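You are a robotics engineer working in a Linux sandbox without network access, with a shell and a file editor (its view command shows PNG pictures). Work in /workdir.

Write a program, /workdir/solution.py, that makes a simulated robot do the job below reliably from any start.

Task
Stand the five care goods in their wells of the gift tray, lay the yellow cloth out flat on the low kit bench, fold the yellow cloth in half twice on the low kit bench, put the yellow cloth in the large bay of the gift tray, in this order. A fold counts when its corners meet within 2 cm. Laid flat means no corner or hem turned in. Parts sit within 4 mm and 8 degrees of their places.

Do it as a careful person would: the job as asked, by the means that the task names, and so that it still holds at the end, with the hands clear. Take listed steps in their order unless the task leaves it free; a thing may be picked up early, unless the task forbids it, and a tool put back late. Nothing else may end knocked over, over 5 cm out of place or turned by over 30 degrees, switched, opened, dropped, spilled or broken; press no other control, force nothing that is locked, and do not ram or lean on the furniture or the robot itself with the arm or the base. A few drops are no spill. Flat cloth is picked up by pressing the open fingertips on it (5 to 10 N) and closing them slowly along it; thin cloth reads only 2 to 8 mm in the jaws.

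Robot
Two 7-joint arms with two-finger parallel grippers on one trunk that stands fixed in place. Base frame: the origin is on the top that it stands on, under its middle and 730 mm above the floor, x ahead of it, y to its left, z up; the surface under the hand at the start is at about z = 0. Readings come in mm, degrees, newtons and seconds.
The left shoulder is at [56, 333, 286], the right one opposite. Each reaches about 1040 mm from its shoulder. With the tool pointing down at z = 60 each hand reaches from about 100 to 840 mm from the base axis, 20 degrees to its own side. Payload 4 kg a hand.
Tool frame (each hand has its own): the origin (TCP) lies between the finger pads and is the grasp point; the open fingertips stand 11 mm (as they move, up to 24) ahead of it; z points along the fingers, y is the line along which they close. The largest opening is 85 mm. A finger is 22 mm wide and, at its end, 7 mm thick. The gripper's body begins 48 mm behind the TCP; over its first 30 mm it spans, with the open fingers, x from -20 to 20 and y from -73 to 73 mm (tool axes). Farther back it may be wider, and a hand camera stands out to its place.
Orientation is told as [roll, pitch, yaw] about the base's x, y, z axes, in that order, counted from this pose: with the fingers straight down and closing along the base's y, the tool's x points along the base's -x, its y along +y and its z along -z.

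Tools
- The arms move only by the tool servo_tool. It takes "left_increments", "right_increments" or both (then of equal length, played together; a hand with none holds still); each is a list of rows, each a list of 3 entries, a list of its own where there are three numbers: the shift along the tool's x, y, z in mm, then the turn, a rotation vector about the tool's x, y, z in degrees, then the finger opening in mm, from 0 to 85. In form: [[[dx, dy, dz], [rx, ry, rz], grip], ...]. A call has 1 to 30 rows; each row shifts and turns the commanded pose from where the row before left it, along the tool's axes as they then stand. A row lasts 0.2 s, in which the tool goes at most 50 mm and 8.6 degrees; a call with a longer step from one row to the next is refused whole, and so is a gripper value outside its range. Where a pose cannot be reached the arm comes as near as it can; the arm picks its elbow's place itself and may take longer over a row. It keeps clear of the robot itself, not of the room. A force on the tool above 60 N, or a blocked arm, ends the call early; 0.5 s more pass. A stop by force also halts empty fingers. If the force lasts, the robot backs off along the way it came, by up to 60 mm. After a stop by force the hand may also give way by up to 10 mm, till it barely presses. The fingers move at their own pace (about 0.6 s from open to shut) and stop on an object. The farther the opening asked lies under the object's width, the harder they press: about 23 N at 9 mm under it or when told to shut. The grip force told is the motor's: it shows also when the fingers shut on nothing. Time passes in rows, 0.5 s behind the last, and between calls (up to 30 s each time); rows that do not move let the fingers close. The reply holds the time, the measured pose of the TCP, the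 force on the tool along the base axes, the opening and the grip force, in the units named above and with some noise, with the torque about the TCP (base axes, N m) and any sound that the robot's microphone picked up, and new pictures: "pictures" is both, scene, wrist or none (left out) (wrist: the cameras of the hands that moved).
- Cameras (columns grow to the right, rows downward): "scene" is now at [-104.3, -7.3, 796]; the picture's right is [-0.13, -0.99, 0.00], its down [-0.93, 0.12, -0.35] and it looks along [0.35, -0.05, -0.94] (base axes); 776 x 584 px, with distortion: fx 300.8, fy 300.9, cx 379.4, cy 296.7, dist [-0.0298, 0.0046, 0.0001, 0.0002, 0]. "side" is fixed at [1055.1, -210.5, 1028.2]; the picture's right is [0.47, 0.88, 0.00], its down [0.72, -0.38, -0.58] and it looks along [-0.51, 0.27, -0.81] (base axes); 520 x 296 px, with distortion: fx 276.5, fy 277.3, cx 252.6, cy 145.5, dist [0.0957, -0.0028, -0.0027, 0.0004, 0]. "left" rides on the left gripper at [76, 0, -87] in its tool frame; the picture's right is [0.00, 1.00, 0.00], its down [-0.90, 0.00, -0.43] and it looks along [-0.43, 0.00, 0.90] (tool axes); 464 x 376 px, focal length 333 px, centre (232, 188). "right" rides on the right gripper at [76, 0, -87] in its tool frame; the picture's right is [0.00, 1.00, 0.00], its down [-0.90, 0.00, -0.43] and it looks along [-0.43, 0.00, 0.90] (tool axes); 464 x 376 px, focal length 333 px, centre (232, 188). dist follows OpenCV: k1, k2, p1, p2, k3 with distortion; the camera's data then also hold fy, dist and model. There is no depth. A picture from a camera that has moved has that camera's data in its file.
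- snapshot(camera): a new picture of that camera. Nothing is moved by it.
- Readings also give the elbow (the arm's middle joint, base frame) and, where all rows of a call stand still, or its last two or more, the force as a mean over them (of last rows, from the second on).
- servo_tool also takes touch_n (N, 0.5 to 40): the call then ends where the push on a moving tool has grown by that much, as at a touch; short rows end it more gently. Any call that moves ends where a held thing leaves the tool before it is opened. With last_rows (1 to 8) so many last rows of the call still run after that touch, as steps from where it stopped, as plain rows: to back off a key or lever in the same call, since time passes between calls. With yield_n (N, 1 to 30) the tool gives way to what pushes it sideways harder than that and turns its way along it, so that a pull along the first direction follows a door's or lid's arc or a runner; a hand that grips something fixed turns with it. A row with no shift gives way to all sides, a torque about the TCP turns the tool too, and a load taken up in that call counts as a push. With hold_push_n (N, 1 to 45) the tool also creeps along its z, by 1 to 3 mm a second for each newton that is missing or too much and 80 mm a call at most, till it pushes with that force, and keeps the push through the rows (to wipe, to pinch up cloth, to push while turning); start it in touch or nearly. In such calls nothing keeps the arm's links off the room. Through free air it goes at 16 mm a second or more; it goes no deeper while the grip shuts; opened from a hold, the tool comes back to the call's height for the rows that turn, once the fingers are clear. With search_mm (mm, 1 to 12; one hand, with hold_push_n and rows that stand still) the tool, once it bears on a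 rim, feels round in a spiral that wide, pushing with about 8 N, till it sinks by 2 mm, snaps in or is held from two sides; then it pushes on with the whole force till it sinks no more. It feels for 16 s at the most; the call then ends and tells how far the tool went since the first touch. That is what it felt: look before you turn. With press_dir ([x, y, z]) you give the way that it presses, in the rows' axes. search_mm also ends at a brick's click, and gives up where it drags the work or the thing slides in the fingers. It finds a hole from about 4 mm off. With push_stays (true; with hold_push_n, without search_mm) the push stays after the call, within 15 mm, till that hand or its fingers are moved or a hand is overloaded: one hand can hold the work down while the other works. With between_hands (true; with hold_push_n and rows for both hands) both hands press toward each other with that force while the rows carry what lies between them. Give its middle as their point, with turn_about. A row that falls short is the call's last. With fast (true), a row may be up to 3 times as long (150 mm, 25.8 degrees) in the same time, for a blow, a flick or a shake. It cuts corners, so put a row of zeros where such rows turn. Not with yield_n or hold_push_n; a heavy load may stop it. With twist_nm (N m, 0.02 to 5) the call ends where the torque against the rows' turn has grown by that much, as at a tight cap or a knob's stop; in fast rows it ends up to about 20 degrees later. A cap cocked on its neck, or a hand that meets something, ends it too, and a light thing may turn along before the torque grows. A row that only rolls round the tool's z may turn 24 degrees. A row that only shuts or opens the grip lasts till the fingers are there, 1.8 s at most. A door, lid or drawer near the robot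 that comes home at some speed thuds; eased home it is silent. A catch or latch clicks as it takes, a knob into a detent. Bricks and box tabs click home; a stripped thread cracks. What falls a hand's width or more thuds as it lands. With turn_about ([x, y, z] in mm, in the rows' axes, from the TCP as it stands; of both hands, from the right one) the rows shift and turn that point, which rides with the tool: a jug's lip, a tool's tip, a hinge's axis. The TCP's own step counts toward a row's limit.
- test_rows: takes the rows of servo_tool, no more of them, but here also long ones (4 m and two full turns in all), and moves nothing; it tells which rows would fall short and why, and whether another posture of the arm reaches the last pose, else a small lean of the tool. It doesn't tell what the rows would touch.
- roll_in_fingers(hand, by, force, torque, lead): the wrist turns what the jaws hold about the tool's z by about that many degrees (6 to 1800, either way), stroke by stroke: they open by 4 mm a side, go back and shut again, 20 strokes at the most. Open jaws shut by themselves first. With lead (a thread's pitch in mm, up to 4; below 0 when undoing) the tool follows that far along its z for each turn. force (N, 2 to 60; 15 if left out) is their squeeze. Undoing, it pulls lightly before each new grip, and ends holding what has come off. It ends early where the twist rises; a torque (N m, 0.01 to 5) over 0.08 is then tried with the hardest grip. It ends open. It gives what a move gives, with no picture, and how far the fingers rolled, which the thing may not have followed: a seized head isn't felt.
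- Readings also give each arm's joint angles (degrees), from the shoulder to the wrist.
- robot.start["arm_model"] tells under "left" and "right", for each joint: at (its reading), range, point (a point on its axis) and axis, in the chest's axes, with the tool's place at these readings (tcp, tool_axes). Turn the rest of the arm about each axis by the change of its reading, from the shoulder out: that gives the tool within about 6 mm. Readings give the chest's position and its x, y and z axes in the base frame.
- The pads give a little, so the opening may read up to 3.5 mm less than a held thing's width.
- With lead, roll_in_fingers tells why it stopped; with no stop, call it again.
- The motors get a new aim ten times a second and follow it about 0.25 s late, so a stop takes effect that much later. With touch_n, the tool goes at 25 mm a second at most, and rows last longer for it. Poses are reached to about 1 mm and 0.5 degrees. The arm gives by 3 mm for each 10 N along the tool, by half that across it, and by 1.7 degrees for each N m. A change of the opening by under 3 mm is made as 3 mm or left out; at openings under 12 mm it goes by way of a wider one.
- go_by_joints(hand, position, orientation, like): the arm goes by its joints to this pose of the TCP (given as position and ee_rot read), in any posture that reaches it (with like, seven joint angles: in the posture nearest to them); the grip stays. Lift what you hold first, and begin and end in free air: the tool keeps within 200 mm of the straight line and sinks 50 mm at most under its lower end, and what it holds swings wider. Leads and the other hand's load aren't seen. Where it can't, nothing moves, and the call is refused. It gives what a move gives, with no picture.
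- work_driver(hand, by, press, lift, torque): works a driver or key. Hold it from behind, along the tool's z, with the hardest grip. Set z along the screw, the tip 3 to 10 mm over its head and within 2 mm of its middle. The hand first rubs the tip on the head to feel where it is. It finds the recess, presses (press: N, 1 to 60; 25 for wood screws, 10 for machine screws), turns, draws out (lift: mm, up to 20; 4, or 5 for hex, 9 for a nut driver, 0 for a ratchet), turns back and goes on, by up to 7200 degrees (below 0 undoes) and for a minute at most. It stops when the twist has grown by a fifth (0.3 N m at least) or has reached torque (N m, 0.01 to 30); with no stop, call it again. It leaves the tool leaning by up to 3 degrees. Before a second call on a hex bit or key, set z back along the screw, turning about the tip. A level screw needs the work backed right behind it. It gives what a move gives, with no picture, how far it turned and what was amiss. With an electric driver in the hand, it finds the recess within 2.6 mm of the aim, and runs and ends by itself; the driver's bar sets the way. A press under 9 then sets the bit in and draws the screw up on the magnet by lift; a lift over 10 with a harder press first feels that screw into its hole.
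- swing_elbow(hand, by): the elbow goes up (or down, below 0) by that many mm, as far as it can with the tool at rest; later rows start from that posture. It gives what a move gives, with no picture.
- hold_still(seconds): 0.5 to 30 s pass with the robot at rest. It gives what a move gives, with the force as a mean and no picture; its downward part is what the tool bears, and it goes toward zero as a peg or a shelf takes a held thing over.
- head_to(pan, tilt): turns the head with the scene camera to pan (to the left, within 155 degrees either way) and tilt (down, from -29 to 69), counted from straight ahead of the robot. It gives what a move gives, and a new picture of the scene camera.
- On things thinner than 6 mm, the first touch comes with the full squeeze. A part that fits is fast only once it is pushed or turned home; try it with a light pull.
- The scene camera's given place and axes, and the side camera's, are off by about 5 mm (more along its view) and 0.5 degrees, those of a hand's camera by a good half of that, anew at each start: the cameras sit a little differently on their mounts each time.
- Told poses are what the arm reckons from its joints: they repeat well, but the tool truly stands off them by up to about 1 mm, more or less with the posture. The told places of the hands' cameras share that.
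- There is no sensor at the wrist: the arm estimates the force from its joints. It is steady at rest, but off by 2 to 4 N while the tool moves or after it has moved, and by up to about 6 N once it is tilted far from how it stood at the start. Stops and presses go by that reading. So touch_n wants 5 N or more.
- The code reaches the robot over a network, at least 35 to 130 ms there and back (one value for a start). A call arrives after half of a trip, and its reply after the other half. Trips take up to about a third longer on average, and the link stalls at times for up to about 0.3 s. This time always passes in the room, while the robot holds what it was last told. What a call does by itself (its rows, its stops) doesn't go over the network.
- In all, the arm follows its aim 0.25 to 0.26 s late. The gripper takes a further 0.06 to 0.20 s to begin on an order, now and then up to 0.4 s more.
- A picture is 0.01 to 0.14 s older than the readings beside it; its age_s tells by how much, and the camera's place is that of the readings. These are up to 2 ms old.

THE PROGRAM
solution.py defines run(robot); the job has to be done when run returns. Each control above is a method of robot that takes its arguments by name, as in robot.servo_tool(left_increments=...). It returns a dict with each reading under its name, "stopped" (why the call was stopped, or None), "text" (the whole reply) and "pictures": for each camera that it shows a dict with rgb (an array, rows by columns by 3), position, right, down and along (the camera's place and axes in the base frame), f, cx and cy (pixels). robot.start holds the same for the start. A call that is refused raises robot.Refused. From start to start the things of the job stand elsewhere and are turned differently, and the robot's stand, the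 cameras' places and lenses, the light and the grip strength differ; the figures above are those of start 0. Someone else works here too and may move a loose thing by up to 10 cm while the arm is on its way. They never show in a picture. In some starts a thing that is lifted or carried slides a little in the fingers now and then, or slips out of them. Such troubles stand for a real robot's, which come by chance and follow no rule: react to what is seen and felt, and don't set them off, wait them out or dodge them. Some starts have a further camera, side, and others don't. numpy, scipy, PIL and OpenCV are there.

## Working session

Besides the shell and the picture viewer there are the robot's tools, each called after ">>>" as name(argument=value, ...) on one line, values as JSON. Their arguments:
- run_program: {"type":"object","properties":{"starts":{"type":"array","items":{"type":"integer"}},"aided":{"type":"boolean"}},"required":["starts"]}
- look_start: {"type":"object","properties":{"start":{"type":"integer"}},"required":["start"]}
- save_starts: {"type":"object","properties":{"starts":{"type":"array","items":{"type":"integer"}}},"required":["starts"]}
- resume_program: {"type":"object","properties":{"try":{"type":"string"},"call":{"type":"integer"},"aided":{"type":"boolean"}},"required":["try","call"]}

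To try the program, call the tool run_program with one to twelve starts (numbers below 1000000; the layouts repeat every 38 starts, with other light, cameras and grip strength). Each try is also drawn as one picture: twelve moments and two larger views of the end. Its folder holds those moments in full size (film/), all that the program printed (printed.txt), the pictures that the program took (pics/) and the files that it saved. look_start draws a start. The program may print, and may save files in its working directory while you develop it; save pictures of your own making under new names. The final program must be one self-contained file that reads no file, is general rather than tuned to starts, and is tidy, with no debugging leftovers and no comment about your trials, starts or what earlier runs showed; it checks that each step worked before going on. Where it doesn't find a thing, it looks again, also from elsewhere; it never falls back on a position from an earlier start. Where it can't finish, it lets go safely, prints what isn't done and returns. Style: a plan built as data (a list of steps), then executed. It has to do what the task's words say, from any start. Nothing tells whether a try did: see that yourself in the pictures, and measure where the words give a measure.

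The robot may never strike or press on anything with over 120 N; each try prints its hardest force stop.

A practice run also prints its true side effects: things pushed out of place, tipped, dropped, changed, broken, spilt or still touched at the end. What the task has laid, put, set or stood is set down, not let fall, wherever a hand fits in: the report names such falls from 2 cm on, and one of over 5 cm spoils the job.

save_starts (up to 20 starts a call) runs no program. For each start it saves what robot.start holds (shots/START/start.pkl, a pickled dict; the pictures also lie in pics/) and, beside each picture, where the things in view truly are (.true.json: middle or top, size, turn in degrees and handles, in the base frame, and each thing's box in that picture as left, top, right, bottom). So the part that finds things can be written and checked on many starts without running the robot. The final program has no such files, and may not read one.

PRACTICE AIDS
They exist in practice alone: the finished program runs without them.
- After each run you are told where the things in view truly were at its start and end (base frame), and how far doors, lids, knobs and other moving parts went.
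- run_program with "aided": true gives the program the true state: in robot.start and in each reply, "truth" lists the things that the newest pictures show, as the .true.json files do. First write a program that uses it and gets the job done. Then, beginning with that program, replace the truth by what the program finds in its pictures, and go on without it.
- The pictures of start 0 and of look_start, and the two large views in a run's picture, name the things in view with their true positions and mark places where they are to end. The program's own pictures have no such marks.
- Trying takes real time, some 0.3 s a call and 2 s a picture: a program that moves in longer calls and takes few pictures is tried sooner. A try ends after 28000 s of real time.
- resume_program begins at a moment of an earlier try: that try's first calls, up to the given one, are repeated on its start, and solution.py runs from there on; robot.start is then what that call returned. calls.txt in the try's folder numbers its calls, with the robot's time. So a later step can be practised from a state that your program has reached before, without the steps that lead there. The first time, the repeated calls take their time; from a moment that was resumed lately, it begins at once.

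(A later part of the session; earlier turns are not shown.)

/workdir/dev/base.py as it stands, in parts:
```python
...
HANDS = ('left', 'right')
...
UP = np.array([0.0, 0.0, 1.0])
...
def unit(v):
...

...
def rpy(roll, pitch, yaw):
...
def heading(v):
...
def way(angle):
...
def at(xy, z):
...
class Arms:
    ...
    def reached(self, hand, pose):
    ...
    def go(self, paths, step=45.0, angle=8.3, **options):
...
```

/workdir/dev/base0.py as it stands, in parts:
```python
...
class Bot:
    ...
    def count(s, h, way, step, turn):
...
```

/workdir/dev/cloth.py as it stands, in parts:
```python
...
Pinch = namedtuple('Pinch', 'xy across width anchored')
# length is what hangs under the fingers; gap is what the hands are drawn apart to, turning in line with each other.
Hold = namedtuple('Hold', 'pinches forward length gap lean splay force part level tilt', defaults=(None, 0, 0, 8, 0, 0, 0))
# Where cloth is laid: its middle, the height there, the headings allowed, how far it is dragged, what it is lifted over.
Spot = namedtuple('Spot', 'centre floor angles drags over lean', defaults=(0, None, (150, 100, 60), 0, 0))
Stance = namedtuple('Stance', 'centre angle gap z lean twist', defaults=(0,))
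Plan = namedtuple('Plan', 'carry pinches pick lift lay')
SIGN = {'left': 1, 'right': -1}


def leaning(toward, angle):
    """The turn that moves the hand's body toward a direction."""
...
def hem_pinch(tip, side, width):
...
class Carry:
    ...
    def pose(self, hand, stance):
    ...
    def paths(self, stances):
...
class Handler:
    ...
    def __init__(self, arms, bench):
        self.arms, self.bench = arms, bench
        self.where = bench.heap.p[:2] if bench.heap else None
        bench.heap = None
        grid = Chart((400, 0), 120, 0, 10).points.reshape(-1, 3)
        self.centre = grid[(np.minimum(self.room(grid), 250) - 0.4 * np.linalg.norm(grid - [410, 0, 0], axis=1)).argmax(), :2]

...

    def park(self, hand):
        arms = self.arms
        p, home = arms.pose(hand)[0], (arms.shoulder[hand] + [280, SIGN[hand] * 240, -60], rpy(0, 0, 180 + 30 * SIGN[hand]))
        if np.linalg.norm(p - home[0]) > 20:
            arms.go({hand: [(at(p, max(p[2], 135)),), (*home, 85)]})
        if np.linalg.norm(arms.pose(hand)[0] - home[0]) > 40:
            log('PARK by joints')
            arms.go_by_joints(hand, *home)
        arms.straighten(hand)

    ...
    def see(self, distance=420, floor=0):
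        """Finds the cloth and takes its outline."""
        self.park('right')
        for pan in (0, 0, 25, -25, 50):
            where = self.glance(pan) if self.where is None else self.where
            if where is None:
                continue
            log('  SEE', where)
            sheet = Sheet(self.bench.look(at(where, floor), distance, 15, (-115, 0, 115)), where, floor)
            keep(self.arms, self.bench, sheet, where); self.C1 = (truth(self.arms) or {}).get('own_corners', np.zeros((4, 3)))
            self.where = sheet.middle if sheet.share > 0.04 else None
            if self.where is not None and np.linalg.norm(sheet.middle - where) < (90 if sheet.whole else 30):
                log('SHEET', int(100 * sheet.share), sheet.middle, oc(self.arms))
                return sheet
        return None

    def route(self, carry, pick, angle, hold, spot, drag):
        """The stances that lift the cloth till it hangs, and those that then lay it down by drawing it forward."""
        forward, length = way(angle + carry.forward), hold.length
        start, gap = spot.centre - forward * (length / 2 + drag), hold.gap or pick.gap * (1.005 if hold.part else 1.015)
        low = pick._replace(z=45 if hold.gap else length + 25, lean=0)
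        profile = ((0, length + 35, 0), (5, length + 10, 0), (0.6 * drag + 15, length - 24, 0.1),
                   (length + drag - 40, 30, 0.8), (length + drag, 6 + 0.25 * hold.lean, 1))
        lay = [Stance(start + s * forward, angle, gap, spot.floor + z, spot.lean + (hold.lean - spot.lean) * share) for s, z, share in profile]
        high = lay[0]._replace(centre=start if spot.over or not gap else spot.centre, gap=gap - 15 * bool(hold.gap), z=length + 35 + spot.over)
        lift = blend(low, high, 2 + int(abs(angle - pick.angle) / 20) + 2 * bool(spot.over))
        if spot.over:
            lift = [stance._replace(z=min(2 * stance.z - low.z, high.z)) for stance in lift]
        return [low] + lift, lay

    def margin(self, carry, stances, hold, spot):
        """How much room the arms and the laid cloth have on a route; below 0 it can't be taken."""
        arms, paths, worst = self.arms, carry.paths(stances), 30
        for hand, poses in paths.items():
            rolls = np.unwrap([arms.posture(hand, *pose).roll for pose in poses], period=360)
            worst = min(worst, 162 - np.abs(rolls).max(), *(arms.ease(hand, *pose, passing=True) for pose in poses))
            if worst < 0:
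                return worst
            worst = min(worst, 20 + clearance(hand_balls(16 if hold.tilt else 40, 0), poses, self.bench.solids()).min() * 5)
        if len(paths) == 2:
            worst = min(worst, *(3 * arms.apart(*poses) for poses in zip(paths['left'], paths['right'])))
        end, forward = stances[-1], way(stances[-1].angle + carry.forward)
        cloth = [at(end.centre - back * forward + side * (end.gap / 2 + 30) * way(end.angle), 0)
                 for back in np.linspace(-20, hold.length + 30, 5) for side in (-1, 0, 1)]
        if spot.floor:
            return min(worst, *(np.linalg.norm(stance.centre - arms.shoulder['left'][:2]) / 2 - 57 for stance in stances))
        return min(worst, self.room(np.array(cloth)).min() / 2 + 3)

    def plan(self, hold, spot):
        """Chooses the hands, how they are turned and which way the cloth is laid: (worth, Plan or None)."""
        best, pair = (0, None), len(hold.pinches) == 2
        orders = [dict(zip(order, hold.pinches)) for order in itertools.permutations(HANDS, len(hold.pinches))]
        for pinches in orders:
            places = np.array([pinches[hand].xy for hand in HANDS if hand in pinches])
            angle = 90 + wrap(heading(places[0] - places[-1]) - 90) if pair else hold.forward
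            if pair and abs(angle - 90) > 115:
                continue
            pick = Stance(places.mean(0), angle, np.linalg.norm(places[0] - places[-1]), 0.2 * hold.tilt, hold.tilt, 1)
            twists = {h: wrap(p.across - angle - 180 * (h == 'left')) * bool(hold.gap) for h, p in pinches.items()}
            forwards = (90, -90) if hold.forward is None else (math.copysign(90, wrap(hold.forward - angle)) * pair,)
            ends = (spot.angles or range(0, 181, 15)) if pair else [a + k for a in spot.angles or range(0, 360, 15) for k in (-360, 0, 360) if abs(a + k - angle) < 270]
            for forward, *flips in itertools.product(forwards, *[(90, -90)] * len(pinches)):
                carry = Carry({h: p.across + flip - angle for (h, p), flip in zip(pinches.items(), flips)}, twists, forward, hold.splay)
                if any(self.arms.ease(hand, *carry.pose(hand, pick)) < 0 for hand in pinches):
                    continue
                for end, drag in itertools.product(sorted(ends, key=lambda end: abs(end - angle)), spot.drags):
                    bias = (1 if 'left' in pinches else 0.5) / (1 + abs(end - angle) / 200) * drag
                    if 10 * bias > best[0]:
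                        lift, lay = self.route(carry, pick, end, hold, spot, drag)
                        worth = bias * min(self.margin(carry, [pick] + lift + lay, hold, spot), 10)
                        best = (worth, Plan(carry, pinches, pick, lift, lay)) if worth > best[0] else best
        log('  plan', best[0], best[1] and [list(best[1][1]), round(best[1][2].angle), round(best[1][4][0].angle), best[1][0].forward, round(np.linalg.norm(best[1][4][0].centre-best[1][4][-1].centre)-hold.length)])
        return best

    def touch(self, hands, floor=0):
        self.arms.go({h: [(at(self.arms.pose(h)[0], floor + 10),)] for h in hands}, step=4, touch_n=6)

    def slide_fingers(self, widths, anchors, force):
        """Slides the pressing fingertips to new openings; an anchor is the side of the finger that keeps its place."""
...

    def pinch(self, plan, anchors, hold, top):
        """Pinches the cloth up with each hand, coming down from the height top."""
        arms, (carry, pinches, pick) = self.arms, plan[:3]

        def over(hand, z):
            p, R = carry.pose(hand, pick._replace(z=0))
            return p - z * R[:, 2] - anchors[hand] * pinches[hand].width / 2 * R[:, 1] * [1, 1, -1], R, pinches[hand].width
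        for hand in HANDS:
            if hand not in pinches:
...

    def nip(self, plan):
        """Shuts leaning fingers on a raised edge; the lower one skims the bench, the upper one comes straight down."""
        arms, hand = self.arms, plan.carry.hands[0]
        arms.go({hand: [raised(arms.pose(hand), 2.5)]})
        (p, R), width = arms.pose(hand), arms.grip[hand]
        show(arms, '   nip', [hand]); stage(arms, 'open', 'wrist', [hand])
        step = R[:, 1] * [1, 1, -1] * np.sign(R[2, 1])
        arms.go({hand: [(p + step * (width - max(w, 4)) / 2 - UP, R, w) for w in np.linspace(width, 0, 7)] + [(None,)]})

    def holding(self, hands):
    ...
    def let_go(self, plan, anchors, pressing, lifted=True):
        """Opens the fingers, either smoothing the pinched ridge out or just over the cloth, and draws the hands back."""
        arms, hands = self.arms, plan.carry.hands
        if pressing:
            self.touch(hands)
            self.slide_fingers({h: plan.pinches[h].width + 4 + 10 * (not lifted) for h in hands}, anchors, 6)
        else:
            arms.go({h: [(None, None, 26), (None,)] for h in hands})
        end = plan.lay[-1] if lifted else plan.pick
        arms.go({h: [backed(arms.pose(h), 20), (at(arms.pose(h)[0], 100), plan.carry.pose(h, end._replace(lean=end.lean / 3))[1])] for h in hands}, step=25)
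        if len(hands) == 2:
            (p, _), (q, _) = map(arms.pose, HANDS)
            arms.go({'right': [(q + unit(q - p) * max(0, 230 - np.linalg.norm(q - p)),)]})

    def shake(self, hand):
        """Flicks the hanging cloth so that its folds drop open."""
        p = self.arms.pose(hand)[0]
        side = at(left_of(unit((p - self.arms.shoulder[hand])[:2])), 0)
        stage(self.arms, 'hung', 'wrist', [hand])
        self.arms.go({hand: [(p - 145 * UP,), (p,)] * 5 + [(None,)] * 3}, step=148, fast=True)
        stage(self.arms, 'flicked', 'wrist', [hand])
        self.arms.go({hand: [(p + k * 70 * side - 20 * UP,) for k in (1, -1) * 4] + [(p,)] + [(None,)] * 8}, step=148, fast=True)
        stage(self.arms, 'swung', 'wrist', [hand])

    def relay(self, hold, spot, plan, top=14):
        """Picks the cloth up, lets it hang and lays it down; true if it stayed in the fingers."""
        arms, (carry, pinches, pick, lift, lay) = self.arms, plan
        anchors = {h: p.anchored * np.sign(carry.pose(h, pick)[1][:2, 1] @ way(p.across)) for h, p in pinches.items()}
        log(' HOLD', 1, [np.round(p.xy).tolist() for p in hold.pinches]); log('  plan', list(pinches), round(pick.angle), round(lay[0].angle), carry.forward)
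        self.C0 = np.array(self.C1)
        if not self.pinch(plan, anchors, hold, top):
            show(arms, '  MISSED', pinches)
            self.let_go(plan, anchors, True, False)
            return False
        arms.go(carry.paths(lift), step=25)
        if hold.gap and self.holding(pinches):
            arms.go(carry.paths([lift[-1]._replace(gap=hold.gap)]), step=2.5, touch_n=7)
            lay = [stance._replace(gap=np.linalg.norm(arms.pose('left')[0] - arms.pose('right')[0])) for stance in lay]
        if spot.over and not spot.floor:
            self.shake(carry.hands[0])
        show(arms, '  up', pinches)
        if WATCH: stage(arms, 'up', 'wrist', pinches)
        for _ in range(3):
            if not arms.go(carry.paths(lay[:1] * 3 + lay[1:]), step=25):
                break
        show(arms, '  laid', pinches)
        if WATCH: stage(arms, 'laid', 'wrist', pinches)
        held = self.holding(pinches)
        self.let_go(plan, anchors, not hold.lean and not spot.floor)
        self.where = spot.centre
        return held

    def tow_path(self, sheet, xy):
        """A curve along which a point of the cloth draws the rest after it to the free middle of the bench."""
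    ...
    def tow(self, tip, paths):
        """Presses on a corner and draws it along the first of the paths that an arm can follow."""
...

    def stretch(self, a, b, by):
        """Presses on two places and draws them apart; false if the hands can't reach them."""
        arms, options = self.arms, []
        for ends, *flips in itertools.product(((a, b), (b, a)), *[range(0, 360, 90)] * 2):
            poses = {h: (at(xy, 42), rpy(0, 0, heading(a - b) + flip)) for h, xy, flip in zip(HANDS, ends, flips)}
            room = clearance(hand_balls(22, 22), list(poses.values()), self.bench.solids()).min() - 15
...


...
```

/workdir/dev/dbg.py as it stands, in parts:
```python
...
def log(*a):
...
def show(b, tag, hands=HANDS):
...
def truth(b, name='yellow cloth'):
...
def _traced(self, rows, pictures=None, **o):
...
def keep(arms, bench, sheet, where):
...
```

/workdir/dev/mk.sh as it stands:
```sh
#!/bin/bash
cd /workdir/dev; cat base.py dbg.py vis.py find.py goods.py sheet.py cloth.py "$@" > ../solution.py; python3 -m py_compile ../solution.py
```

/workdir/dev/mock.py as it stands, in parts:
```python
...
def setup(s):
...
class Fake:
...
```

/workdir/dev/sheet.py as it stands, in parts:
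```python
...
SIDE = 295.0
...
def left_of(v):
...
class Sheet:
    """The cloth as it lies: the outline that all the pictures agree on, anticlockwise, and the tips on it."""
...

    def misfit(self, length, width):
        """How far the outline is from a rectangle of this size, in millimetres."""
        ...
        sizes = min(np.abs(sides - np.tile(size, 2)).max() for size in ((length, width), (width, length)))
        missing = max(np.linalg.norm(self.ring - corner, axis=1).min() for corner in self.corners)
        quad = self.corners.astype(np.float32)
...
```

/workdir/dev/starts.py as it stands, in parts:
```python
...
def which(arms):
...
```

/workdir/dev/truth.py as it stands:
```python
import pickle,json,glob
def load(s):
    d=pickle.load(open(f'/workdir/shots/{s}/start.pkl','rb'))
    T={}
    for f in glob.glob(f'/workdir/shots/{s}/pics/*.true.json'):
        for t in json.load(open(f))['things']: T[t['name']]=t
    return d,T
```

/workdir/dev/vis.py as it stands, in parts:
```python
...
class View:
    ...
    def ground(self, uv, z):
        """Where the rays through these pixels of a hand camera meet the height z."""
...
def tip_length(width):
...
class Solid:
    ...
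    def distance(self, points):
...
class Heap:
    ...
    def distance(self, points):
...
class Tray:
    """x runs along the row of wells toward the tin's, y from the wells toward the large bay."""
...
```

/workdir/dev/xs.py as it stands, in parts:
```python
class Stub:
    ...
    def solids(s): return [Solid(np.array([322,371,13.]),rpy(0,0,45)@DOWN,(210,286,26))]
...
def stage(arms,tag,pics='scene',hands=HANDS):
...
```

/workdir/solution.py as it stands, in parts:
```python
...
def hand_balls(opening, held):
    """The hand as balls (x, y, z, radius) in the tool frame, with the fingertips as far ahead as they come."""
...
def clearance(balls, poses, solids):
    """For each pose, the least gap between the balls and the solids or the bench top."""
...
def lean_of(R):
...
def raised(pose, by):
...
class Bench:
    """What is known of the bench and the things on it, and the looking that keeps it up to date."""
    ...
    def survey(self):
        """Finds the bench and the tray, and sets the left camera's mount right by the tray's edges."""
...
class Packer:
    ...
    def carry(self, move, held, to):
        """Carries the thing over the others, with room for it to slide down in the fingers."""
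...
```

```bash
cd /workdir/dev; export OMP_NUM_THREADS=1; python3 t27.py 3 026 027 028; python3 t27.py 1 026 027 028; grep -n "def tip_length" -A4 vis.py; grep -n "class Tray" -A40 vis.py | head -70; cat mock.py t22.py
```

```text
5 26.17 [147,151] 99 [3,4,2] 7.2; 7 26.36 [149,151] 100 [3,3,2] 6.2; 8 28.17 [146,150] 98 [4,3,2] 4.7; 8 28.36 [148,150] 100 [4,3,2] 6.3; 8 28.37 [148,150] 100 [3,4,2] 5.5; 9 28.22 [147,151] 100 [4,4,2] 5.3; 10 28.30 [147,151] 98 [4,4,2] 4.0; 11 28.0 [147,150] 99 [4,2,1] 3.8; 12 26.37 [148,154] 102 [6,5,3] 6.0; 13 26.14 [150,151] 99 [6,5,4] 3.1; 14 27.36 [147,153] 101 [5,5,3] 6.1; 17 27.14 [148,154] 98 [4,5,4] 3.6; 20 26.5 [147,151] 99 [3,4,2] 5.9; 20 27.7 [145,153] 98 [7,7,3] 11.8; 22 28.4 [149,153] 99 [6,7,5] 8.0; 23 26.25 [145,154] 99 [7,12,9] 6.3; 25 27.30 [146,152] 98 [6,5,4] 9.2; 27 28.27 [145,151] 96 [6,5,3] 11.4; 54 28.7 [145,153] 97 [5,7,4] 7.3; 87 27.0 [143,153] 93 [21,13,10] 10.4; 176 27.4 [142,235] 115 [87,29,16] 26.4
2 27.7 [148,299] 100 [2,4,2] 3.2; 3 27.27 [148,302] 99 [2,3,3] 5.3; 3 27.36 [148,297] 99 [3,5,4] 5.3; 3 28.25 [148,303] 99 [3,4,3] 5.2; 3 28.27 [148,300] 98 [3,3,3] 5.9; 3 28.30 [148,299] 99 [3,3,2] 6.3; 4 26.17 [148,299] 100 [2,4,2] 5.7; 4 26.22 [148,299] 99 [1,3,2] 3.8; 4 26.27 [148,301] 99 [3,4,3] 5.6; 4 26.30 [148,299] 98 [4,2,2] 6.1; 4 26.36 [147,299] 99 [3,3,1] 4.7; 4 27.22 [148,300] 100 [4,4,2] 3.5; 4 27.30 [148,299] 99 [3,3,2] 5.9; 5 27.17 [148,299] 99 [2,5,3] 3.6; 5 27.25 [148,301] 99 [2,4,3] 4.7; 5 27.37 [148,299] 99 [4,2,1] 4.0; 5 28.17 [148,298] 99 [2,3,2] 3.4; 5 28.22 [148,299] 99 [2,3,2] 3.6; 5 28.36 [147,298] 99 [3,3,2] 5.6; 6 28.37 [147,300] 98 [4,2,2] 4.9; 7 26.25 [148,299] 98 [4,7,5] 5.2; 7 26.37 [148,299] 98 [4,1,2] 6.4; 7 27.14 [149,298] 100 [1,2,2] 2.1; 7 28.7 [148,301] 99 [3,5,3] 3.4; 8 26.14 [148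,298] 99 [2,3,2] 2.2; 8 27.0 [148,299] 99 [3,4,3] 2.3; 8 28.0 [148,298] 99 [2,5,3] 2.6; 8 28.14 [148,298] 99 [2,2,1] 2.3; 9 26.0 [148,299] 99 [3,4,3] 2.1; 10 27.4 [148,299] 99 [2,5,4] 3.0; 10 28.4 [148,298] 98 [5,4,3] 2.5; 11 27.5 [149,303] 99 [2,4,4] 3.9; 15 28.5 [149,304] 100 [2,4,4] 4.7; 16 26.5 [149,304] 100 [3,3,3] 3.8
160:def tip_length(width):
161-    return float(np.interp(width, [0, 30, 45, 60, 85], [24, 23.5, 22, 19, 11]))
162-
163-
164-def fit_edges(shape, p, R, views, freedom, reaches, mount=None, above=-99):
259:class Tray:
260-    """x runs along the row of wells toward the tin's, y from the wells toward the large bay."""
261-    HALF, WALL, RIM, FLOOR, SEAT, INSERT, ROW, SPLIT = (105, 143), 7, 26, 8, 6, 18, -101, -66
262-    WELLS = {'block': (-78, 14, 26), 'stick': (-50, 9), 'dauber': (-21, 16), 'bottle': (18, 18), 'tin': (66.8, 26)}
263-
264-    def __init__(self):
265-        walls = [frame(*self.HALF, 6) + (0, self.RIM)]
266-        points, normals = frame(self.HALF[0] - self.WALL, self.HALF[1] - self.WALL, 6)
267-        walls.append((points, -normals, np.where(points[:, 1] < self.SPLIT, self.INSERT, self.FLOOR), self.RIM))
268-        split = np.column_stack([np.linspace(-85, 85, 30), np.full(30, self.SPLIT)])
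269-        walls.append((split, np.tile([0.0, 1.0], (30, 1)), self.FLOOR, self.INSERT))
270-        for x, *size in self.WELLS.values():
271-            points, normals = frame(*size, 3) if len(size) == 2 else (size[0] * circle(2 * int(size[0])), circle(2 * int(size[0])))
272-            walls.append((points + [x, self.ROW], -normals, self.FLOOR, self.INSERT))
273-        self.walls = np.vstack([np.column_stack([p, n, foot + 0 * p[:, 0], top + 0 * p[:, 0]]) for p, n, foot, top in walls])
274-
275-    def solids(self, p, R):
276-        (a, b), wall = self.HALF, self.WALL
277-        boxes = [((s * (a - wall / 2), 0), (wall, 2 * b, self.RIM)) for s in (1, -1)]
278-        boxes += [((0, s * (b - wall / 2)), (2 * a, wall, self.RIM)) for s in (1, -1)]
279-        boxes += [((0, 0), (2 * a, 2 * b, self.FLOOR)), ((0, (self.SPLIT - b) / 2), (2 * a, b + self.SPLIT, self.INSERT))]
280-        return [Solid(p + R @ at(xy, size[2] / 2), R, size) for xy, size in boxes]
281-
282-    def outline(self, eye):
283-        xy, normal, foot, top = self.walls[:, :2], self.walls[:, 2:4], self.walls[:, 4], self.walls[:, 5]
284-        faces_eye = ((eye[:2] - xy) * normal).sum(1) > 0
285-        return np.column_stack([xy, np.where(faces_eye, foot, top)]), np.column_stack([-normal[:, 1], normal[:, 0], 0 * top])
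286-
287-
288-class Turned:
289-    """A round thing; its profile is a list of (height, radius, colour of the stretch up to there)."""
290-    round = True
291-
292-    def __init__(self, profile):
293-        heights, self.radii = np.array([row[:2] for row in profile], float).T
294-        self.height, self.radius = heights.max(), self.radii.max()
295-        self.size = np.array([2 * self.radius, 2 * self.radius, self.height])
296-        self.heights = heights - self.height / 2
297-        self.colours = [row[2] for row in profile[1:]]
298-        steps = np.column_stack([np.diff(self.heights), -np.diff(self.radii)])
299-        self.lengths = np.linalg.norm(steps, axis=1)
import os; os.makedirs('/tmp/mock',exist_ok=True)
from sv import *
import sv,time
from truth import load
class Rb:
    class Refused(Exception): pass
    def __init__(s,d): s.start=d; s.now=dict(d); s.now['stopped']=None; s.now['pictures']={}
    def servo_tool(s,touch_n=None,**k):
        n=s.now=dict(s.now)
        for h in HANDS:
            rows=k.get(h+'_increments')
            if not rows: continue
            p,R=np.array(n[h+'_position'],float),rpy(*n[h+'_ee_rot']); n['clock']+=.2*len(rows)/(1+('left_increments' in k and 'right_increments' in k))
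            for d,r,g in rows:
                assert np.linalg.norm(d)<=50 and np.linalg.norm(r)<=8.6 and 0<=g<=85,(d,r,g)
                p=p+R@d; R=R@turn(r); p[2]=max(p[2],24)
            n[h+'_position']=p.tolist(); n[h+'_ee_rot']=Rotation.from_matrix(R@DOWN).as_euler('xyz',degrees=True).tolist(); n[h+'_gripper_width']=max(g,3)
            j=list(n[h+'_joint angles']); j[6]=s.arms.posture(h,p,R).roll*SIGN[h]; n[h+'_joint angles']=j
        return n
def setup(s):
    d,T=load(s); rb=Rb(d); arms=rb.arms=Arms(rb); b=Bench(arms); v=View(d['pictures']['scene']); b.top=find_bench(v)
    c=np.array([322,371.]) if s not in (6,18,20,31,34) else np.array([286,336.]); b.tray=at(c,0),turn([0,0,45]); b.note_heap([v],c,520)
    for k in GOODS: b.goods[k]=b.well(k)
    os.chdir('/tmp/mock'); return Folder(arms,b)
def loud(*a):
    if not a[0].startswith(('   tip','   aim','   touch','   shut')): print(*[np.round(x,1) if isinstance(x,(float,np.ndarray)) else x for x in a])
class Fake:
    def __init__(s,c,a,l,w): s.corners=np.array([c+way(a)*x*w/2+way(a+90)*y*l/2 for x,y in ((1,1),(-1,1),(-1,-1),(1,-1))]); s.middle=c
    def misfit(s,*a): return 0,0,0
    def flaw(s,c): return 0
from mock import *
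sv.stage=lambda *a:np.zeros((4,3)); sv.WATCH=True; sv.log=loud; sv.show=lambda *a:0
for s,a in ((0,10),(6,50)):
    F=setup(s); F.C1=np.zeros((4,3)); F.sheet=Fake(F.centre,a,288,288); t=time.time(); F.square(F.sheet,9)
    sv.log=lambda *a:0; print(F.fold_angles); sv.log=loud
    F.see=lambda *a:Fake(F.centre,heading(F.crease),295,147); print(F.fold_once(),time.time()-t); S1=F.sheet
    F.sheet=S1; F.see=lambda *a:Fake(F.centre,heading(F.spine),147,147); print(F.fold_again(),time.time()-t); S=F.sheet; S.views=0
    sv.Sheet=lambda *a:S
    for F.spine in [way(heading(F.spine)+k) for k in (0,90,180,270)]:
      for sv.V3 in [(25,15,26),(35,12,24)]: F.sheet=S; print(heading(F.spine),end=' '); F.pack()
```

```bash
cd /workdir/dev; cp cloth.py cloth_028.py; cat ed.py; cat > /tmp/e1.py <<'E'
import sys; sys.path.insert(0,'/workdir/dev')
s=open('/workdir/dev/cloth.py').read()
def sub(a,b):
    global s
    assert s.count(a)==1,(s.count(a),a); s=s.replace(a,b)
def between(a,b,new):
    global s
    i=s.index(a); j=s.index(b,i) if b else len(s); s=s[:i]+new+s[j:]
sub("""# length is what hangs under the fingers; gap is what the hands are drawn apart to, turning in line with each other.
Hold = namedtuple('Hold', 'pinches forward length gap lean splay force part level tilt', defaults=(None, 0, 0, 8, 0, 0, 0))""",
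"""# length is what hangs under the fingers; gap is what the hands are drawn apart to, turning in line with each other.
# grip is how the cloth is taken: 'pinch' for the top layer, 'gather' for two layers, 'nip' for a raised edge.
Hold = namedtuple('Hold', 'pinches forward length gap lean splay grip', defaults=(None, 0, 0, 'pinch'))""")
sub("SIGN = {'left': 1, 'right': -1}\n","SIGN = {'left': 1, 'right': -1}\nNIP_LEAN = 12\nSKIM = 4.5\n")
sub("""            keep(self.arms, self.bench, sheet, where); self.C1 = (truth(self.arms) or {}).get('own_corners', np.zeros((4, 3)))
""","""            keep(self.arms, self.bench, sheet, where)
""")
sub("pick.gap * (1.005 if hold.part else 1.015)","pick.gap * (1.005 if hold.grip == 'gather' else 1.015)")
sub("low = pick._replace(z=45 if hold.gap else length + 25, lean=0)","low = pick._replace(z=45 if hold.gap else length + 25 + spot.over * (not spot.floor), lean=0)")
sub("hand_balls(16 if hold.tilt else 40, 0)","hand_balls(16 if hold.grip == 'nip' else 40, 0)")
sub("""            pick = Stance(places.mean(0), angle, np.linalg.norm(places[0] - places[-1]), 0.2 * hold.tilt, hold.tilt, 1)
""","""            lean = NIP_LEAN * (hold.grip == 'nip')
            pick = Stance(places.mean(0), angle, np.linalg.norm(places[0] - places[-1]), self.ground(places[0]) + 0.2 * lean, lean, 1)
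""")
sub('''    def park(self, hand):''','''    def ground(self, xy):
        """The height of what lies under a place."""
        levels = np.arange(0, 100, 1.0)
        filled = np.min([solid.distance(np.array([at(xy, z) for z in levels])) for solid in self.bench.solids()], 0) < 0.5
        return levels[filled].max(initial=0)

    def park(self, hand):''')
sub('''    def touch(self, hands, floor=0):
        self.arms.go({h: [(at(self.arms.pose(h)[0], floor + 10),)] for h in hands}, step=4, touch_n=6)
''','''    def touch(self, hands):
        self.arms.go({h: [(at(self.arms.pose(h)[0], 10),)] for h in hands}, step=4, touch_n=6)
''')
between("    def pinch(self, plan","    def nip(self",'''    def take(self, plan, anchors, hold, top):
        """Takes hold of the cloth, coming down from the height top, and lifts it a little; true if the grip is sound."""
        arms, (carry, pinches, pick) = self.arms, plan[:3]

        def over(hand, z):
            p, R = carry.pose(hand, pick)
            return p - z * R[:, 2] - anchors[hand] * pinches[hand].width / 2 * R[:, 1] * [1, 1, -1], R, pinches[hand].width
        for hand in HANDS:
            if hand not in pinches:
                self.park(hand)
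                continue
            p, R, width = over(hand, top + 65)
            here = arms.pose(hand)[0]
            aside = at(-way(pick.angle) * max(0, 220 - pick.gap), 0) * (hand == 'right' and len(pinches) == 2)
            arms.go({hand: [(at(here, max(here[2], 135)),), (p + aside, R, width), (p,)]})
        for z in (top + 4, top):
            arms.go({h: [over(h, z), (None,)] for h in pinches}, step=25)
        if hold.grip == 'gather':
            loose, closed = pinches
            self.gather(plan, closed)
            arms.go({closed: [carry.pose(closed, pick._replace(z=SKIM + RISE, gap=pick.gap - 2))]}, step=10)
            if WATCH: stage(arms, 'cone', 'wrist', pinches)
            self.gather(plan, loose)
        else:
            self.touch(pinches)
            self.nip(plan) if hold.grip == 'nip' else self.slide_fingers(dict.fromkeys(pinches, 0), anchors, 8)
        if WATCH: stage(arms, 'shut', 'wrist', pinches)
        arms.go(carry.paths([pick._replace(z=pick.z + 45)]), step=15)
        if WATCH: stage(arms, 'z40', 'wrist', pinches)
        thinnest, thickest = {'pinch': (0.5, 85), 'gather': (2.3, 7), 'nip': (2.2, 85)}[hold.grip]
        return self.holding(pinches) and thinnest - 0.3 * self.misses < arms.width(carry.hands[0]) < thickest

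    def gather(self, plan, hand):
        """Pushes two layers up into a tent, then shuts on it without pressing, so that the lower one isn't held back."""
        arms = self.arms
        self.touch([hand])
        self.slide_fingers({hand: 22}, {hand: 0}, 9)
        arms.go({hand: [raised(arms.pose(hand), 6.7)]})
        if WATCH and hand == plan.carry.hands[0]: stage(arms, 'part', 'wrist', plan.pinches)
        arms.go({hand: [plan.carry.pose(hand, plan.pick._replace(z=SKIM))] + [(None, None, w) for w in np.linspace(22, 0, 5)] + [(None,)]})

''')
sub("        show(arms, '   nip', [hand]); stage(arms, 'open', 'wrist', [hand])\n","")
sub("""        stage(self.arms, 'hung', 'wrist', [hand])
""","")
sub("""        stage(self.arms, 'flicked', 'wrist', [hand])
""","")
sub("""        stage(self.arms, 'swung', 'wrist', [hand])
""","")
sub("""        self.C0 = np.array(self.C1)
        if not self.pinch(plan, anchors, hold, top):
            show(arms, '  MISSED', pinches)
            self.let_go(plan, anchors, True, False)
            return False
""","""        if not self.take(plan, anchors, hold, top):
            show(arms, '  MISSED', pinches)
            self.misses += 1
            self.let_go(plan, anchors, hold.grip != 'nip', False)
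            return False
        self.misses = 0
""")
sub("""        else:
            arms.go({h: [(None, None, 26), (None,)] for h in hands})
        end = plan.lay[-1] if lifted else plan.pick
""","""        else:
            arms.go({h: [(None,) if lifted else raised(plan.carry.pose(h, plan.pick), 4), (None, None, 26), (None,)] for h in hands}, step=15)
        end = plan.lay[-1] if lifted else plan.pick
""")
sub("        bench.heap = None\n        grid","        bench.heap, self.misses = None, 0\n        grid")
between("    def stretch(self, a, b, by)",None,'''    def wipe(self, corners, middle, by, floor=0, inset=18):
        """Brushes one or two corners outward, presses on them and draws them on a little; false if they are out of reach."""
        arms, options = self.arms, []
        for hands, *flips in itertools.product(itertools.permutations(HANDS, len(corners)), *[range(0, 360, 90)] * len(corners)):
            strokes = {h: (xy, unit(xy - middle), rpy(0, 0, heading(xy - middle) + flip)) for h, xy, flip in zip(hands, corners, flips)}
            poses = {h: [(at(xy + s * out, floor + 28), R) for s in (-50, by - inset)] for h, (xy, out, R) in strokes.items()}
            room = min(clearance(hand_balls(0, 0), path, self.bench.solids()).min() for path in poses.values())
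            apart = arms.apart(*(poses[h][0] for h in HANDS)) / 2 if len(hands) == 2 else 99
            options.append((min(*(arms.ease(h, *pose) for h in hands for pose in poses[h]), apart, 10 * room), strokes))
        ease, strokes = max(options, key=lambda option: option[0])
        log(' HOLD', 1, np.round(corners).tolist()); log('  plan wipe', ease)
        if ease < 3:
            return False
        for hand in sorted(HANDS, key=strokes.__contains__):
            if hand not in strokes:
                self.park(hand)
                continue
            (xy, out, R), here = strokes[hand], arms.pose(hand)[0]
            arms.go({hand: [(at(here, max(here[2], 135)),), (at(xy - 50 * out, 135), R, WIPE), (at(xy - 50 * out, floor + 50),)]})
        skim = floor + SKIM + tip_length(0)
        arms.go({h: [(at(xy - 50 * out, skim),), (at(xy - inset * out, skim),)] for h, (xy, out, _) in strokes.items()}, step=12)
        self.touch(strokes)
        arms.go({h: [(None,), (arms.pose(h)[0] + at(by * out, 0),)] for h, (_, out, _) in strokes.items()}, step=3 if by < 25 else 8, hold_push_n=7)
        arms.go({h: [raised(arms.pose(h), 15), raised(arms.pose(h), 110)] for h in strokes}, step=25)
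        self.where = middle
        return True


def second_fold(loose, crease):
    """The hold across the middle of the halved cloth; the hands stand back to back, as near as they can."""
    line = unit(crease - loose)
    pinches = tuple(Pinch(p, heading(line) + 90, GATHER, False) for p in (loose + 14 * line, crease - 6 * line))
    return Hold(pinches, None, SIDE / 2 - 14, lean=25, splay=3, grip='gather')


def middles_of(corners):
    return (corners + np.roll(corners, 1, 0)) / 2


class Folder(Handler):
    """Lays the cloth flat, folds it and puts it in the tray."""

    def __init__(self, arms, bench):
        super().__init__(arms, bench)
        self.sheet = self.short = self.crease = self.spine = self.handed = None
        self.setbacks, self.chance = -1, np.random.default_rng(1)

    def lift_and_lay(self, hold, top, over=0):
        """Hangs the cloth from a hold and lays it in the middle of the bench; false if no arm can."""
        spot = Spot(self.centre, drags=(60,), over=over)
        plan = self.plan(hold, spot)[1]
        if plan:
            self.relay(hold, spot, plan, top)
        return bool(plan)

    def hang(self, a, b, width):
        """Hangs the cloth from the hem between two corners."""
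        pinches = hem_pinch(a, 0, width), hem_pinch(b, 1, width)
        return self.lift_and_lay(Hold(pinches, heading(-left_of(b.point - a.point)), SIDE - 25, SIDE - 2 * width - 7), 22)

    def drape(self, a, b, width):
        """Hangs the cloth from two places far apart, so that what is tucked in drops out."""
        return self.lift_and_lay(Hold(tuple(Pinch(p, heading(b - a) + 90, width, False) for p in (a, b)), None, SIDE - 45), 40)

    def shake_out(self, xy, across):
        """Lifts the cloth by one place till it hangs free and shakes it."""
        return self.lift_and_lay(Hold((Pinch(xy, across + 90, 44, False),), across, 1.1 * SIDE), 45, 60)

    def draw_out(self, sheet, tip):
        return self.tow(tip, self.tow_path(sheet, tip.point + 27 * unit(sum(tip.sides))))

    def smooth(self, sheet, corner):
        return self.wipe([corner], sheet.middle, 40, inset=18 + 8 * (sheet.blunt(corner) > 16))

    def square(self, sheet, allowed):
        """Pulls the shorter diagonal of a skewed cloth out; false if it needs none or can't be reached."""
        a, b = min(sheet.corners[::2], sheet.corners[1::2], key=lambda ends: np.linalg.norm(ends[0] - ends[1]))
        lack = math.sqrt(2) * SIDE - np.linalg.norm(a - b)
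        log('  lack', lack)
        self.short = unit(b - a) if self.short is None else self.short
        return lack > allowed and self.wipe([a, b], (a + b) / 2, lack / 2 + 2, inset=INSET)

    def moves(self, sheet, stalled):
        """What may open the cloth further: (merit, place, action)."""
        corners = sorted((tip for tip in sheet.tips if tip.worth > 0.12), key=lambda tip: tip.index)
        width = (44, 38 if sheet.share < 0.6 else 50, 48)[stalled % 3]
        for a, b in itertools.permutations(corners, 2):
            chord = b.point - a.point
            between = [tip for tip in corners if 0 < (tip.index - a.index) % len(sheet.ring) < (b.index - a.index) % len(sheet.ring)]
            beyond = np.mean((sheet.chart.points[sheet.mask > 0][:, :2] - a.point) @ left_of(chord) < 0)
            if 160 < np.linalg.norm(chord) < SIDE + 12:
                chance = a.worth * b.worth * np.prod([1 - tip.worth for tip in between]) * np.interp(beyond, (0.1, 0.45), (1, 0.1))
                log('   pair', a.point, b.point, round(100 * beyond), round(100 * chance))
                yield 2 * chance * (0.6 if sheet.share < 0.6 else 1) ** stalled, (a.point + b.point) / 2, functools.partial(self.hang, a, b, width)
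        inner = [tip.point + 30 * unit(sum(tip.sides)) for tip in sheet.tips]
        for a, b in itertools.combinations(inner, 2):
            if np.linalg.norm(a - b) > 135:
                merit = (0.12 + 0.3 * (stalled > 0) if sheet.share < 0.58 else 0.02) * (0.5 + np.linalg.norm(a - b) / 500)
                yield merit, (a + b) / 2, functools.partial(self.drape, a, b, width)
        for tip in sheet.tips:
            yield 0.02 + 0.6 * tip.worth * (sheet.share < 0.81) * 0.2 ** stalled, tip.point, functools.partial(self.draw_out, sheet, tip)
        for corner in sheet.corners if sheet.share > 0.895 and stalled % 4 < 3 else ():
            yield 2 + (sheet.flaw(corner) + sheet.blunt(corner)) / 10, corner, functools.partial(self.smooth, sheet, corner)
        for xy, across in itertools.product([sheet.middle] + [(p + sheet.middle) / 2 for p in inner], (0, 90)):
            yield 0.001 + (sheet.share < 0.58 and stalled % 4 == 3), xy, functools.partial(self.shake_out, xy, across)

    def lay_flat(self):
        self.setbacks += 1
        best, stalled, stretches, tried = self.sheet.share if self.sheet else 0, 0, 0, []
        self.short = None
        for _ in range(ROUNDS):
            sheet = self.sheet = self.see()
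            if not sheet:
                return False
            best, stalled = (sheet.share, 0) if sheet.share > best + 0.02 else (max(sheet.share, best - 0.03), stalled + 1)
            flaw, misfit = max(map(sheet.flaw, sheet.corners)), sheet.misfit(SIDE - 8, SIDE - 8)
            log(' misfit', np.array(misfit), np.array(list(map(sheet.flaw, sheet.corners))), stalled)
            if sheet.share > 0.89 and max(misfit) < 16 + stalled and flaw < 15 + 2 * stalled:
                if self.square(sheet, 9 + 6 * stretches):
                    stretches += 1
                    continue
                if flaw < 11 + 1.5 * stalled and misfit[1] < 6.5 + stalled and self.first_fold(sheet):
                    return True
                if not self.first_fold(sheet):
                    stalled = 3
            moves = [(merit * 0.3 ** sum(np.linalg.norm(place - old) < 25 for old in tried[-3:]) * self.chance.uniform(1, 1 + 0.5 * (stalled > 1)), place, action)
                     for merit, place, action in self.moves(sheet, stalled)]
            for merit, place, action in sorted(moves, key=lambda move: -move[0]):
                log('  try', action.func.__name__, round(100 * merit))
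                if action():
                    tried.append(place)
                    self.short = self.short if action.func == self.smooth else None
                    break
        return False

    @functools.cached_property
    def fold_angles(self):
        """The headings of the first crease that let both hands make the second one."""
        ends = {a: SIDE / 4 * way(a + 90) for a in range(0, 181, 15)}
        worths = {a: self.plan(second_fold(self.centre - end, self.centre + end), Spot(self.centre))[0] for a, end in ends.items()}
        return [a for a in worths if worths[a] >= 0.8 * max(worths.values())]

    def first_fold(self, sheet):
        """The hold, spot and plan for folding the flat cloth, or None."""
        middles, options = middles_of(sheet.corners), []
        for a, b in (middles[::2], middles[1::2]):
            line = unit(b - a)
            hold = Hold(tuple(Pinch(p, heading(line) + 90, 40, False) for p in (a + 14 * line, b - 14 * line)), None, SIDE / 2 - 10, lean=25)
            spot = Spot(self.centre, angles=self.fold_angles)
            worth, plan = self.plan(hold, spot)
            suits = plan and self.short @ way(plan.pick.angle) * (self.short @ way(plan.pick.angle + plan.carry.forward)) < 0
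            options.append((worth * (4 if suits else 1), plan, hold, spot))
        _, plan, hold, spot = max(options, key=lambda option: option[0])
        return plan and (hold, spot, plan)

    def folded(self, length, floor=0):
        """Looks at the cloth; true if its layers lie on each other as a rectangle of this length and half its side."""
        self.sheet = self.see(200 + length / 2, floor)
        if self.sheet: log(' misfit', np.array(self.sheet.misfit(length, SIDE / 2)), np.array(list(map(self.sheet.flaw, self.sheet.corners))))
        slack = self.setbacks + 2 * (length == SIDE)
        return bool(self.sheet) and all(np.less(self.sheet.misfit(length, SIDE / 2), np.array([6.5, 8.5, 7.5]) + slack))

    def fold_once(self):
        hold, spot, plan = self.first_fold(self.sheet)
        self.crease = way(plan.lay[0].angle + plan.carry.forward)
        self.relay(hold, spot, plan)
        return self.folded(SIDE)

    def fold_again(self):
        for _ in range(3):
            middles = middles_of(self.sheet.corners)
            loose, crease = (middles[pick(middles @ self.crease)] for pick in (np.argmin, np.argmax))
            hold, spot = second_fold(loose, crease), Spot(self.centre)
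            plan = self.plan(hold, spot)[1]
            if not plan:
                break
            self.spine = way(plan.lay[0].angle + plan.carry.forward)
            self.handed = np.sign((loose - crease) @ left_of(way(plan.pick.angle + plan.carry.forward)))
            if self.relay(hold, spot, plan, 24):
                return self.folded(SIDE / 2)
            if not self.folded(SIDE):
                break
            log('STEP fold_again retry'); log('STEP fold_once True')
        return False

    def pack(self):
        """Takes the packet by the middle of its raised spine and draws it over the rim into the bay."""
        for _ in range(3):
            p, R = self.bench.tray
            corners = Sheet(self.sheet.views, self.sheet.middle, 11).corners
            middles = middles_of(corners)
            k = (middles @ self.spine).argmax()
            inward = left_of(unit(corners[k] - corners[k - 1]))
            inset, width = V3
            hold = Hold((Pinch(middles[k] + inset * inward, heading(inward), width, True),), heading(-inward), SIDE / 2 - 12, lean=25, grip='nip')
            spot = Spot((p + R @ [-6, 35, 0])[:2], Tray.FLOOR, [heading(R[:, 0])], (62,), 80, 38)
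            plan = self.plan(hold, spot)[1]
            if not plan:
                break
            if self.relay(hold, spot, plan, 10):
                self.spine = R[:2, 0]
                return self.in_bay()
            if not self.folded(SIDE / 2):
                break
        return False

    def in_bay(self):
        """Pats the packet's loose corner down and checks that it lies folded within the bay."""
        neat = self.folded(SIDE / 2, Tray.FLOOR)
        if self.sheet and self.sheet.share < 0.28:
            corners = self.sheet.corners
            loose = corners[(corners @ (self.handed * left_of(self.spine) - self.spine)).argmax()]
            if self.wipe([loose], self.sheet.middle, 0, Tray.FLOOR + 3, 14):
                neat = self.folded(SIDE / 2, Tray.FLOOR)
        if not neat:
            return False
        p, R = self.bench.tray
        return np.abs((self.sheet.corners - p[:2]) @ R[:2, :2] - [0, 35]).max() < 102
''')
open('/workdir/dev/cloth.py','w').write(s)
s=open('/workdir/dev/sheet.py').read()
sub('''    def misfit(self, length, width):''','''    def blunt(self, corner):
        """How far the outline falls short of a corner."""
        return np.linalg.norm(self.ring - corner, axis=1).min()

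    def misfit(self, length, width):''')
sub("max(np.linalg.norm(self.ring - corner, axis=1).min() for corner in self.corners)","max(map(self.blunt, self.corners))")
open('/workdir/dev/sheet.py','w').write(s)
E
python3 /tmp/e1.py; cat > x7.py <<'E'
ROUNDS=14; WATCH=False
RISE=15; GATHER=46; V3=(17,30); WIPE=0; INSET=18
def run(robot):
    global V3,WATCH,RISE,GATHER,WIPE,INSET
    arms=Arms(robot); k=[13,15,16,18,19,21,23,24,26,28,29,31].index(which(arms))
    GATHER=[46,44][k//2%2]; V3=[(17,30),(19,32)][k//6]; WIPE,INSET=[(0,18),(0,26)][k%2]; log('V',(GATHER,RISE,INSET),V3)
    bench=Bench(arms); bench.survey(); f=Folder(arms,bench); out=[]
    steps=(f.lay_flat,f.fold_once,f.fold_again,f.pack); i=0; forced=[1,2,2,3][k%4]
    while i<4 and f.setbacks<3 and arms.now['clock']<900:
        WATCH=i>1; step=steps[i]
        ok=step(); log('STEP',step.__name__,ok,arms.now['clock'],_traced.n)
        t=truth(arms)
        if t:
            C=np.array(t['own_corners']); D=np.sort(np.linalg.norm(C[:,None]-C,axis=-1),axis=1)
            out.append(f"{'LABP'[i]}{round(D[:,1 if i==1 else 3].max()) if i else int(arms.now['clock'])}{'' if ok else '!'}")
        if not ok and i==0: break
        i=i+1 if ok and not (i==forced and f.setbacks==0) else 0
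    print(*out)
E
./mk.sh xs.py starts.py x7.py; cat > t22.py <<'E'
from mock import *
sv.stage=lambda *a:np.zeros((4,3)); sv.WATCH=True; sv.log=loud; sv.show=lambda *a:0
Fake.blunt=lambda s,c:3; Fake.share=.25
for s,a in ((0,10),(6,50)):
    F=setup(s); F.setbacks=0; F.sheet=Fake(F.centre,a,288,288); t=time.time(); F.square(F.sheet,9); F.smooth(F.sheet,F.sheet.corners[0])
    sv.log=lambda *a:0; print(F.fold_angles); sv.log=loud
    F.see=lambda *a:Fake(F.centre,heading(F.crease),295,147); print(F.fold_once(),time.time()-t); S1=F.sheet
    F.sheet=S1; F.see=lambda *a:Fake(F.centre,heading(F.spine),147,147); print(F.fold_again(),time.time()-t); S=F.sheet; S.views=0
    sv.Sheet=lambda *a:S; bay=(F.bench.tray[0]+F.bench.tray[1]@[0,35,0])[:2]
    F.see=lambda *a:Fake(bay,45,147,147)
    for F.handed in (1,-1): F.sheet=S; print(F.pack())
    print(F.ground(bay),F.shake_out(bay,0),F.shake_out(bay,90),time.time()-t)
    print(F.drape(F.centre+[50,50],F.centre-[50,50],38),F.drape(F.centre+[150,-50],F.centre-[150,-50],38),time.time()-t)
E
python3 t22.py 2>&1 | cut -c1-150
```

```text
def sub(f,a,b,n=1):
    f='/workdir/dev/'+f; s=open(f).read(); assert s.count(a)>=1,(f,a); open(f,'w').write(s.replace(a,b) if n==0 else s.replace(a,b,n))
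def between(f,a,b,new):
    f='/workdir/dev/'+f; s=open(f).read(); i=s.index(a); j=s.index(b,i) if b else len(s); open(f,'w').write(s[:i]+new+s[j:])
  lack 9.9
 HOLD 1 [[507.0, 117.0], [273.0, -217.0]]
  plan wipe -2.1
 HOLD 1 [[507.0, 117.0]]
  plan wipe 45.1
[0, 15, 75, 90, 165, 180]
  plan 1131.7 [['left', 'right'], 10, 75, -90, 150]
  plan 1332.9 [['left', 'right'], 100, 75, -90, 150]
 HOLD 1 [[518.0, -27.0], [262.0, -73.0]]
  plan ['left', 'right'] 10 75 -90
 misfit [0 0 0] [0 0 0 0]
True 12.873227834701538
  plan 911.3 [['left', 'right'], 165, 180, 90, 150]
 HOLD 1 [[333.0, -35.0], [455.0, -67.0]]
  plan ['left', 'right'] 165 180 90
 misfit [0 0 0] [0 0 0 0]
True 13.807034492492676
  plan 370.1 [['left'], -90, 45, 0.0, 62]
 HOLD 1 [[390.0, -107.0]]
  plan ['left'] -90 45 0.0
 misfit [0 0 0] [0 0 0 0]
 HOLD 1 [[193.0, 396.0]]
  plan wipe -8.0
True
  plan 506.1 [['left'], 0, 45, 0.0, 62]
 HOLD 1 [[447.0, -50.0]]
  plan ['left'] 0 45 0.0
 misfit [0 0 0] [0 0 0 0]
 HOLD 1 [[297.0, 292.0]]
  plan wipe 1.1
True
  plan 2.1 [['left'], 0, 30, 0.0, 60]
 HOLD 1 [[297.0, 396.0]]
  plan ['left'] 0 30 0.0
Traceback (most recent call last):
  File "/workdir/dev/t22.py", line 12, in <module>
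    print(F.ground(bay),F.shake_out(bay,0),F.shake_out(bay,90),time.time()-t)
                        ~~~~~~~~~~~^^^^^^^
  File "<string>", line 1686, in shake_out
  File "<string>", line 1672, in lift_and_lay
  File "<string>", line 1566, in relay
  File "<string>", line 1547, in shake
  File "<string>", line 188, in go
  File "<string>", line 212, in _traced
  File "<string>", line 180, in play
  File "/workdir/dev/mock.py", line 15, in servo_tool
    assert np.linalg.norm(d)<=50 and np.linalg.norm(r)<=8.6 and 0<=g<=85,(d,r,g)
           ^^^^^^^^^^^^^^^^^^^^^^^^^^^^^^^^^^^^^^^^^^^^^^^^^^^^^^^^^^^^^
AssertionError: ([2.80109269112927e-11, -7.533973445106314e-12, 145.0], [0.0, 0.0, 0.0], 0.0)
```

```bash
cd /workdir/dev; cat > /tmp/e2.py <<'E'
import sys; sys.path.insert(0,'/workdir/dev')
from ed import *
sub('cloth.py',"length + 25 + spot.over * (not spot.floor), lean=0)","min(length + 25, 280), lean=0)")
between('cloth.py',"    def wipe(self","def second_fold",'''    def wipe(self, corners, middle, by, floor=0, inset=18):
        """Brushes one or two corners outward, presses on them and draws them on a little; false if they are out of reach."""
        arms, options = self.arms, []

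        def stroke(hand, corner, flip):
            out, away = unit(corner - middle), corner - arms.shoulder[hand][:2]
            R = leaning(unit(away), np.interp(np.linalg.norm(away), (150, 290), (28, 0))) @ rpy(0, 0, heading(out) + flip)
            return [(at(corner + s * out, floor + SKIM + 0.1 * lean_of(R)) - tip_length(0) * R[:, 2], R) for s in (-50, -inset, by - inset)]
        for hands, *flips in itertools.product(itertools.permutations(HANDS, len(corners)), *[range(0, 360, 90)] * len(corners)):
            strokes = dict(zip(hands, map(stroke, hands, corners, flips)))
            room = min(clearance(hand_balls(0, 0), poses, self.bench.solids()).min() for poses in strokes.values())
            apart = arms.apart(*(strokes[h][0] for h in HANDS)) / 2 if len(hands) == 2 else 99
            options.append((min(*(arms.ease(h, *pose) for h in hands for pose in strokes[h]), apart, 10 * room), strokes))
        ease, strokes = max(options, key=lambda option: option[0])
        log(' HOLD', 1, np.round(corners).tolist()); log('  plan wipe', ease)
        if ease < 1:
            return False
        for hand in sorted(HANDS, key=strokes.__contains__):
            if hand not in strokes:
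                self.park(hand)
                continue
            here, (p, R) = arms.pose(hand)[0], strokes[hand][0]
            arms.go({hand: [(at(here, max(here[2], 135)),), (at(p, 135), R, 0), (p + 22 * UP,)]})
        arms.go({h: poses[:2] for h, poses in strokes.items()}, step=12)
        self.touch(strokes)
        arms.go({h: [(None,), (arms.pose(h)[0] + poses[2][0] - poses[1][0],)] for h, poses in strokes.items()}, step=3 if by < 25 else 8, hold_push_n=7)
        arms.go({h: [raised(arms.pose(h), 15), raised(arms.pose(h), 110)] for h in strokes}, step=25)
        self.where = middle
        return True


''')
sub('mock.py',"np.linalg.norm(d)<=50 and","np.linalg.norm(d)<=(150 if k.get('fast') else 50) and")
E
python3 /tmp/e2.py; ./mk.sh xs.py starts.py x7.py; python3 t22.py 2>&1 | cut -c1-150 | grep -v "HOLD\|misfit"
```

```text
  lack 9.9
  plan wipe 14.2
  plan wipe 45.0
[0, 15, 75, 90, 165, 180]
  plan 1131.7 [['left', 'right'], 10, 75, -90, 150]
  plan 1332.9 [['left', 'right'], 100, 75, -90, 150]
  plan ['left', 'right'] 10 75 -90
True 12.771322965621948
  plan 911.3 [['left', 'right'], 165, 180, 90, 150]
  plan ['left', 'right'] 165 180 90
True 13.56958556175232
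  plan 370.1 [['left'], -90, 45, 0.0, 62]
  plan ['left'] -90 45 0.0
  plan wipe 16.4
True
  plan 506.1 [['left'], 0, 45, 0.0, 62]
  plan ['left'] 0 45 0.0
  plan wipe 11.0
True
  plan 2.1 [['left'], 0, 30, 0.0, 60]
  plan ['left'] 0 30 0.0
  plan 1.9 [['left'], 90, 30, 0.0, 60]
  plan ['left'] 90 30 0.0
8.0 True True 14.088759183883667
  plan 0 None
  plan 567.2 [['right', 'left'], 162, 150, -90, 60]
  plan ['right', 'left'] 162 150 -90
False True 14.812254905700684
  lack 9.9
  plan wipe 28.1
  plan wipe 30.3
[0, 15, 165, 180]
  plan 543.0 [['left', 'right'], 50, 165, -90, 100]
  plan 1140.3 [['left', 'right'], 140, 165, -90, 150]
  plan ['left', 'right'] 140 165 -90
True 13.81872010231018
  plan 930.2 [['right', 'left'], 75, 90, -90, 100]
  plan ['right', 'left'] 75 90 -90
True 14.75200867652893
  plan 343.5 [['left'], 0, 45, 0.0, 62]
  plan ['left'] 0 45 0.0
  plan wipe 4.5
True
  plan 343.5 [['left'], 0, 45, 0.0, 62]
  plan ['left'] 0 45 0.0
  plan wipe 12.2
True
  plan 0 None
  plan 0 None
8.0 False False 14.907559394836426
  plan 0 None
  plan 529.6 [['right', 'left'], 162, 135, -90, 60]
  plan ['right', 'left'] 162 135 -90
False True 15.688291549682617
```

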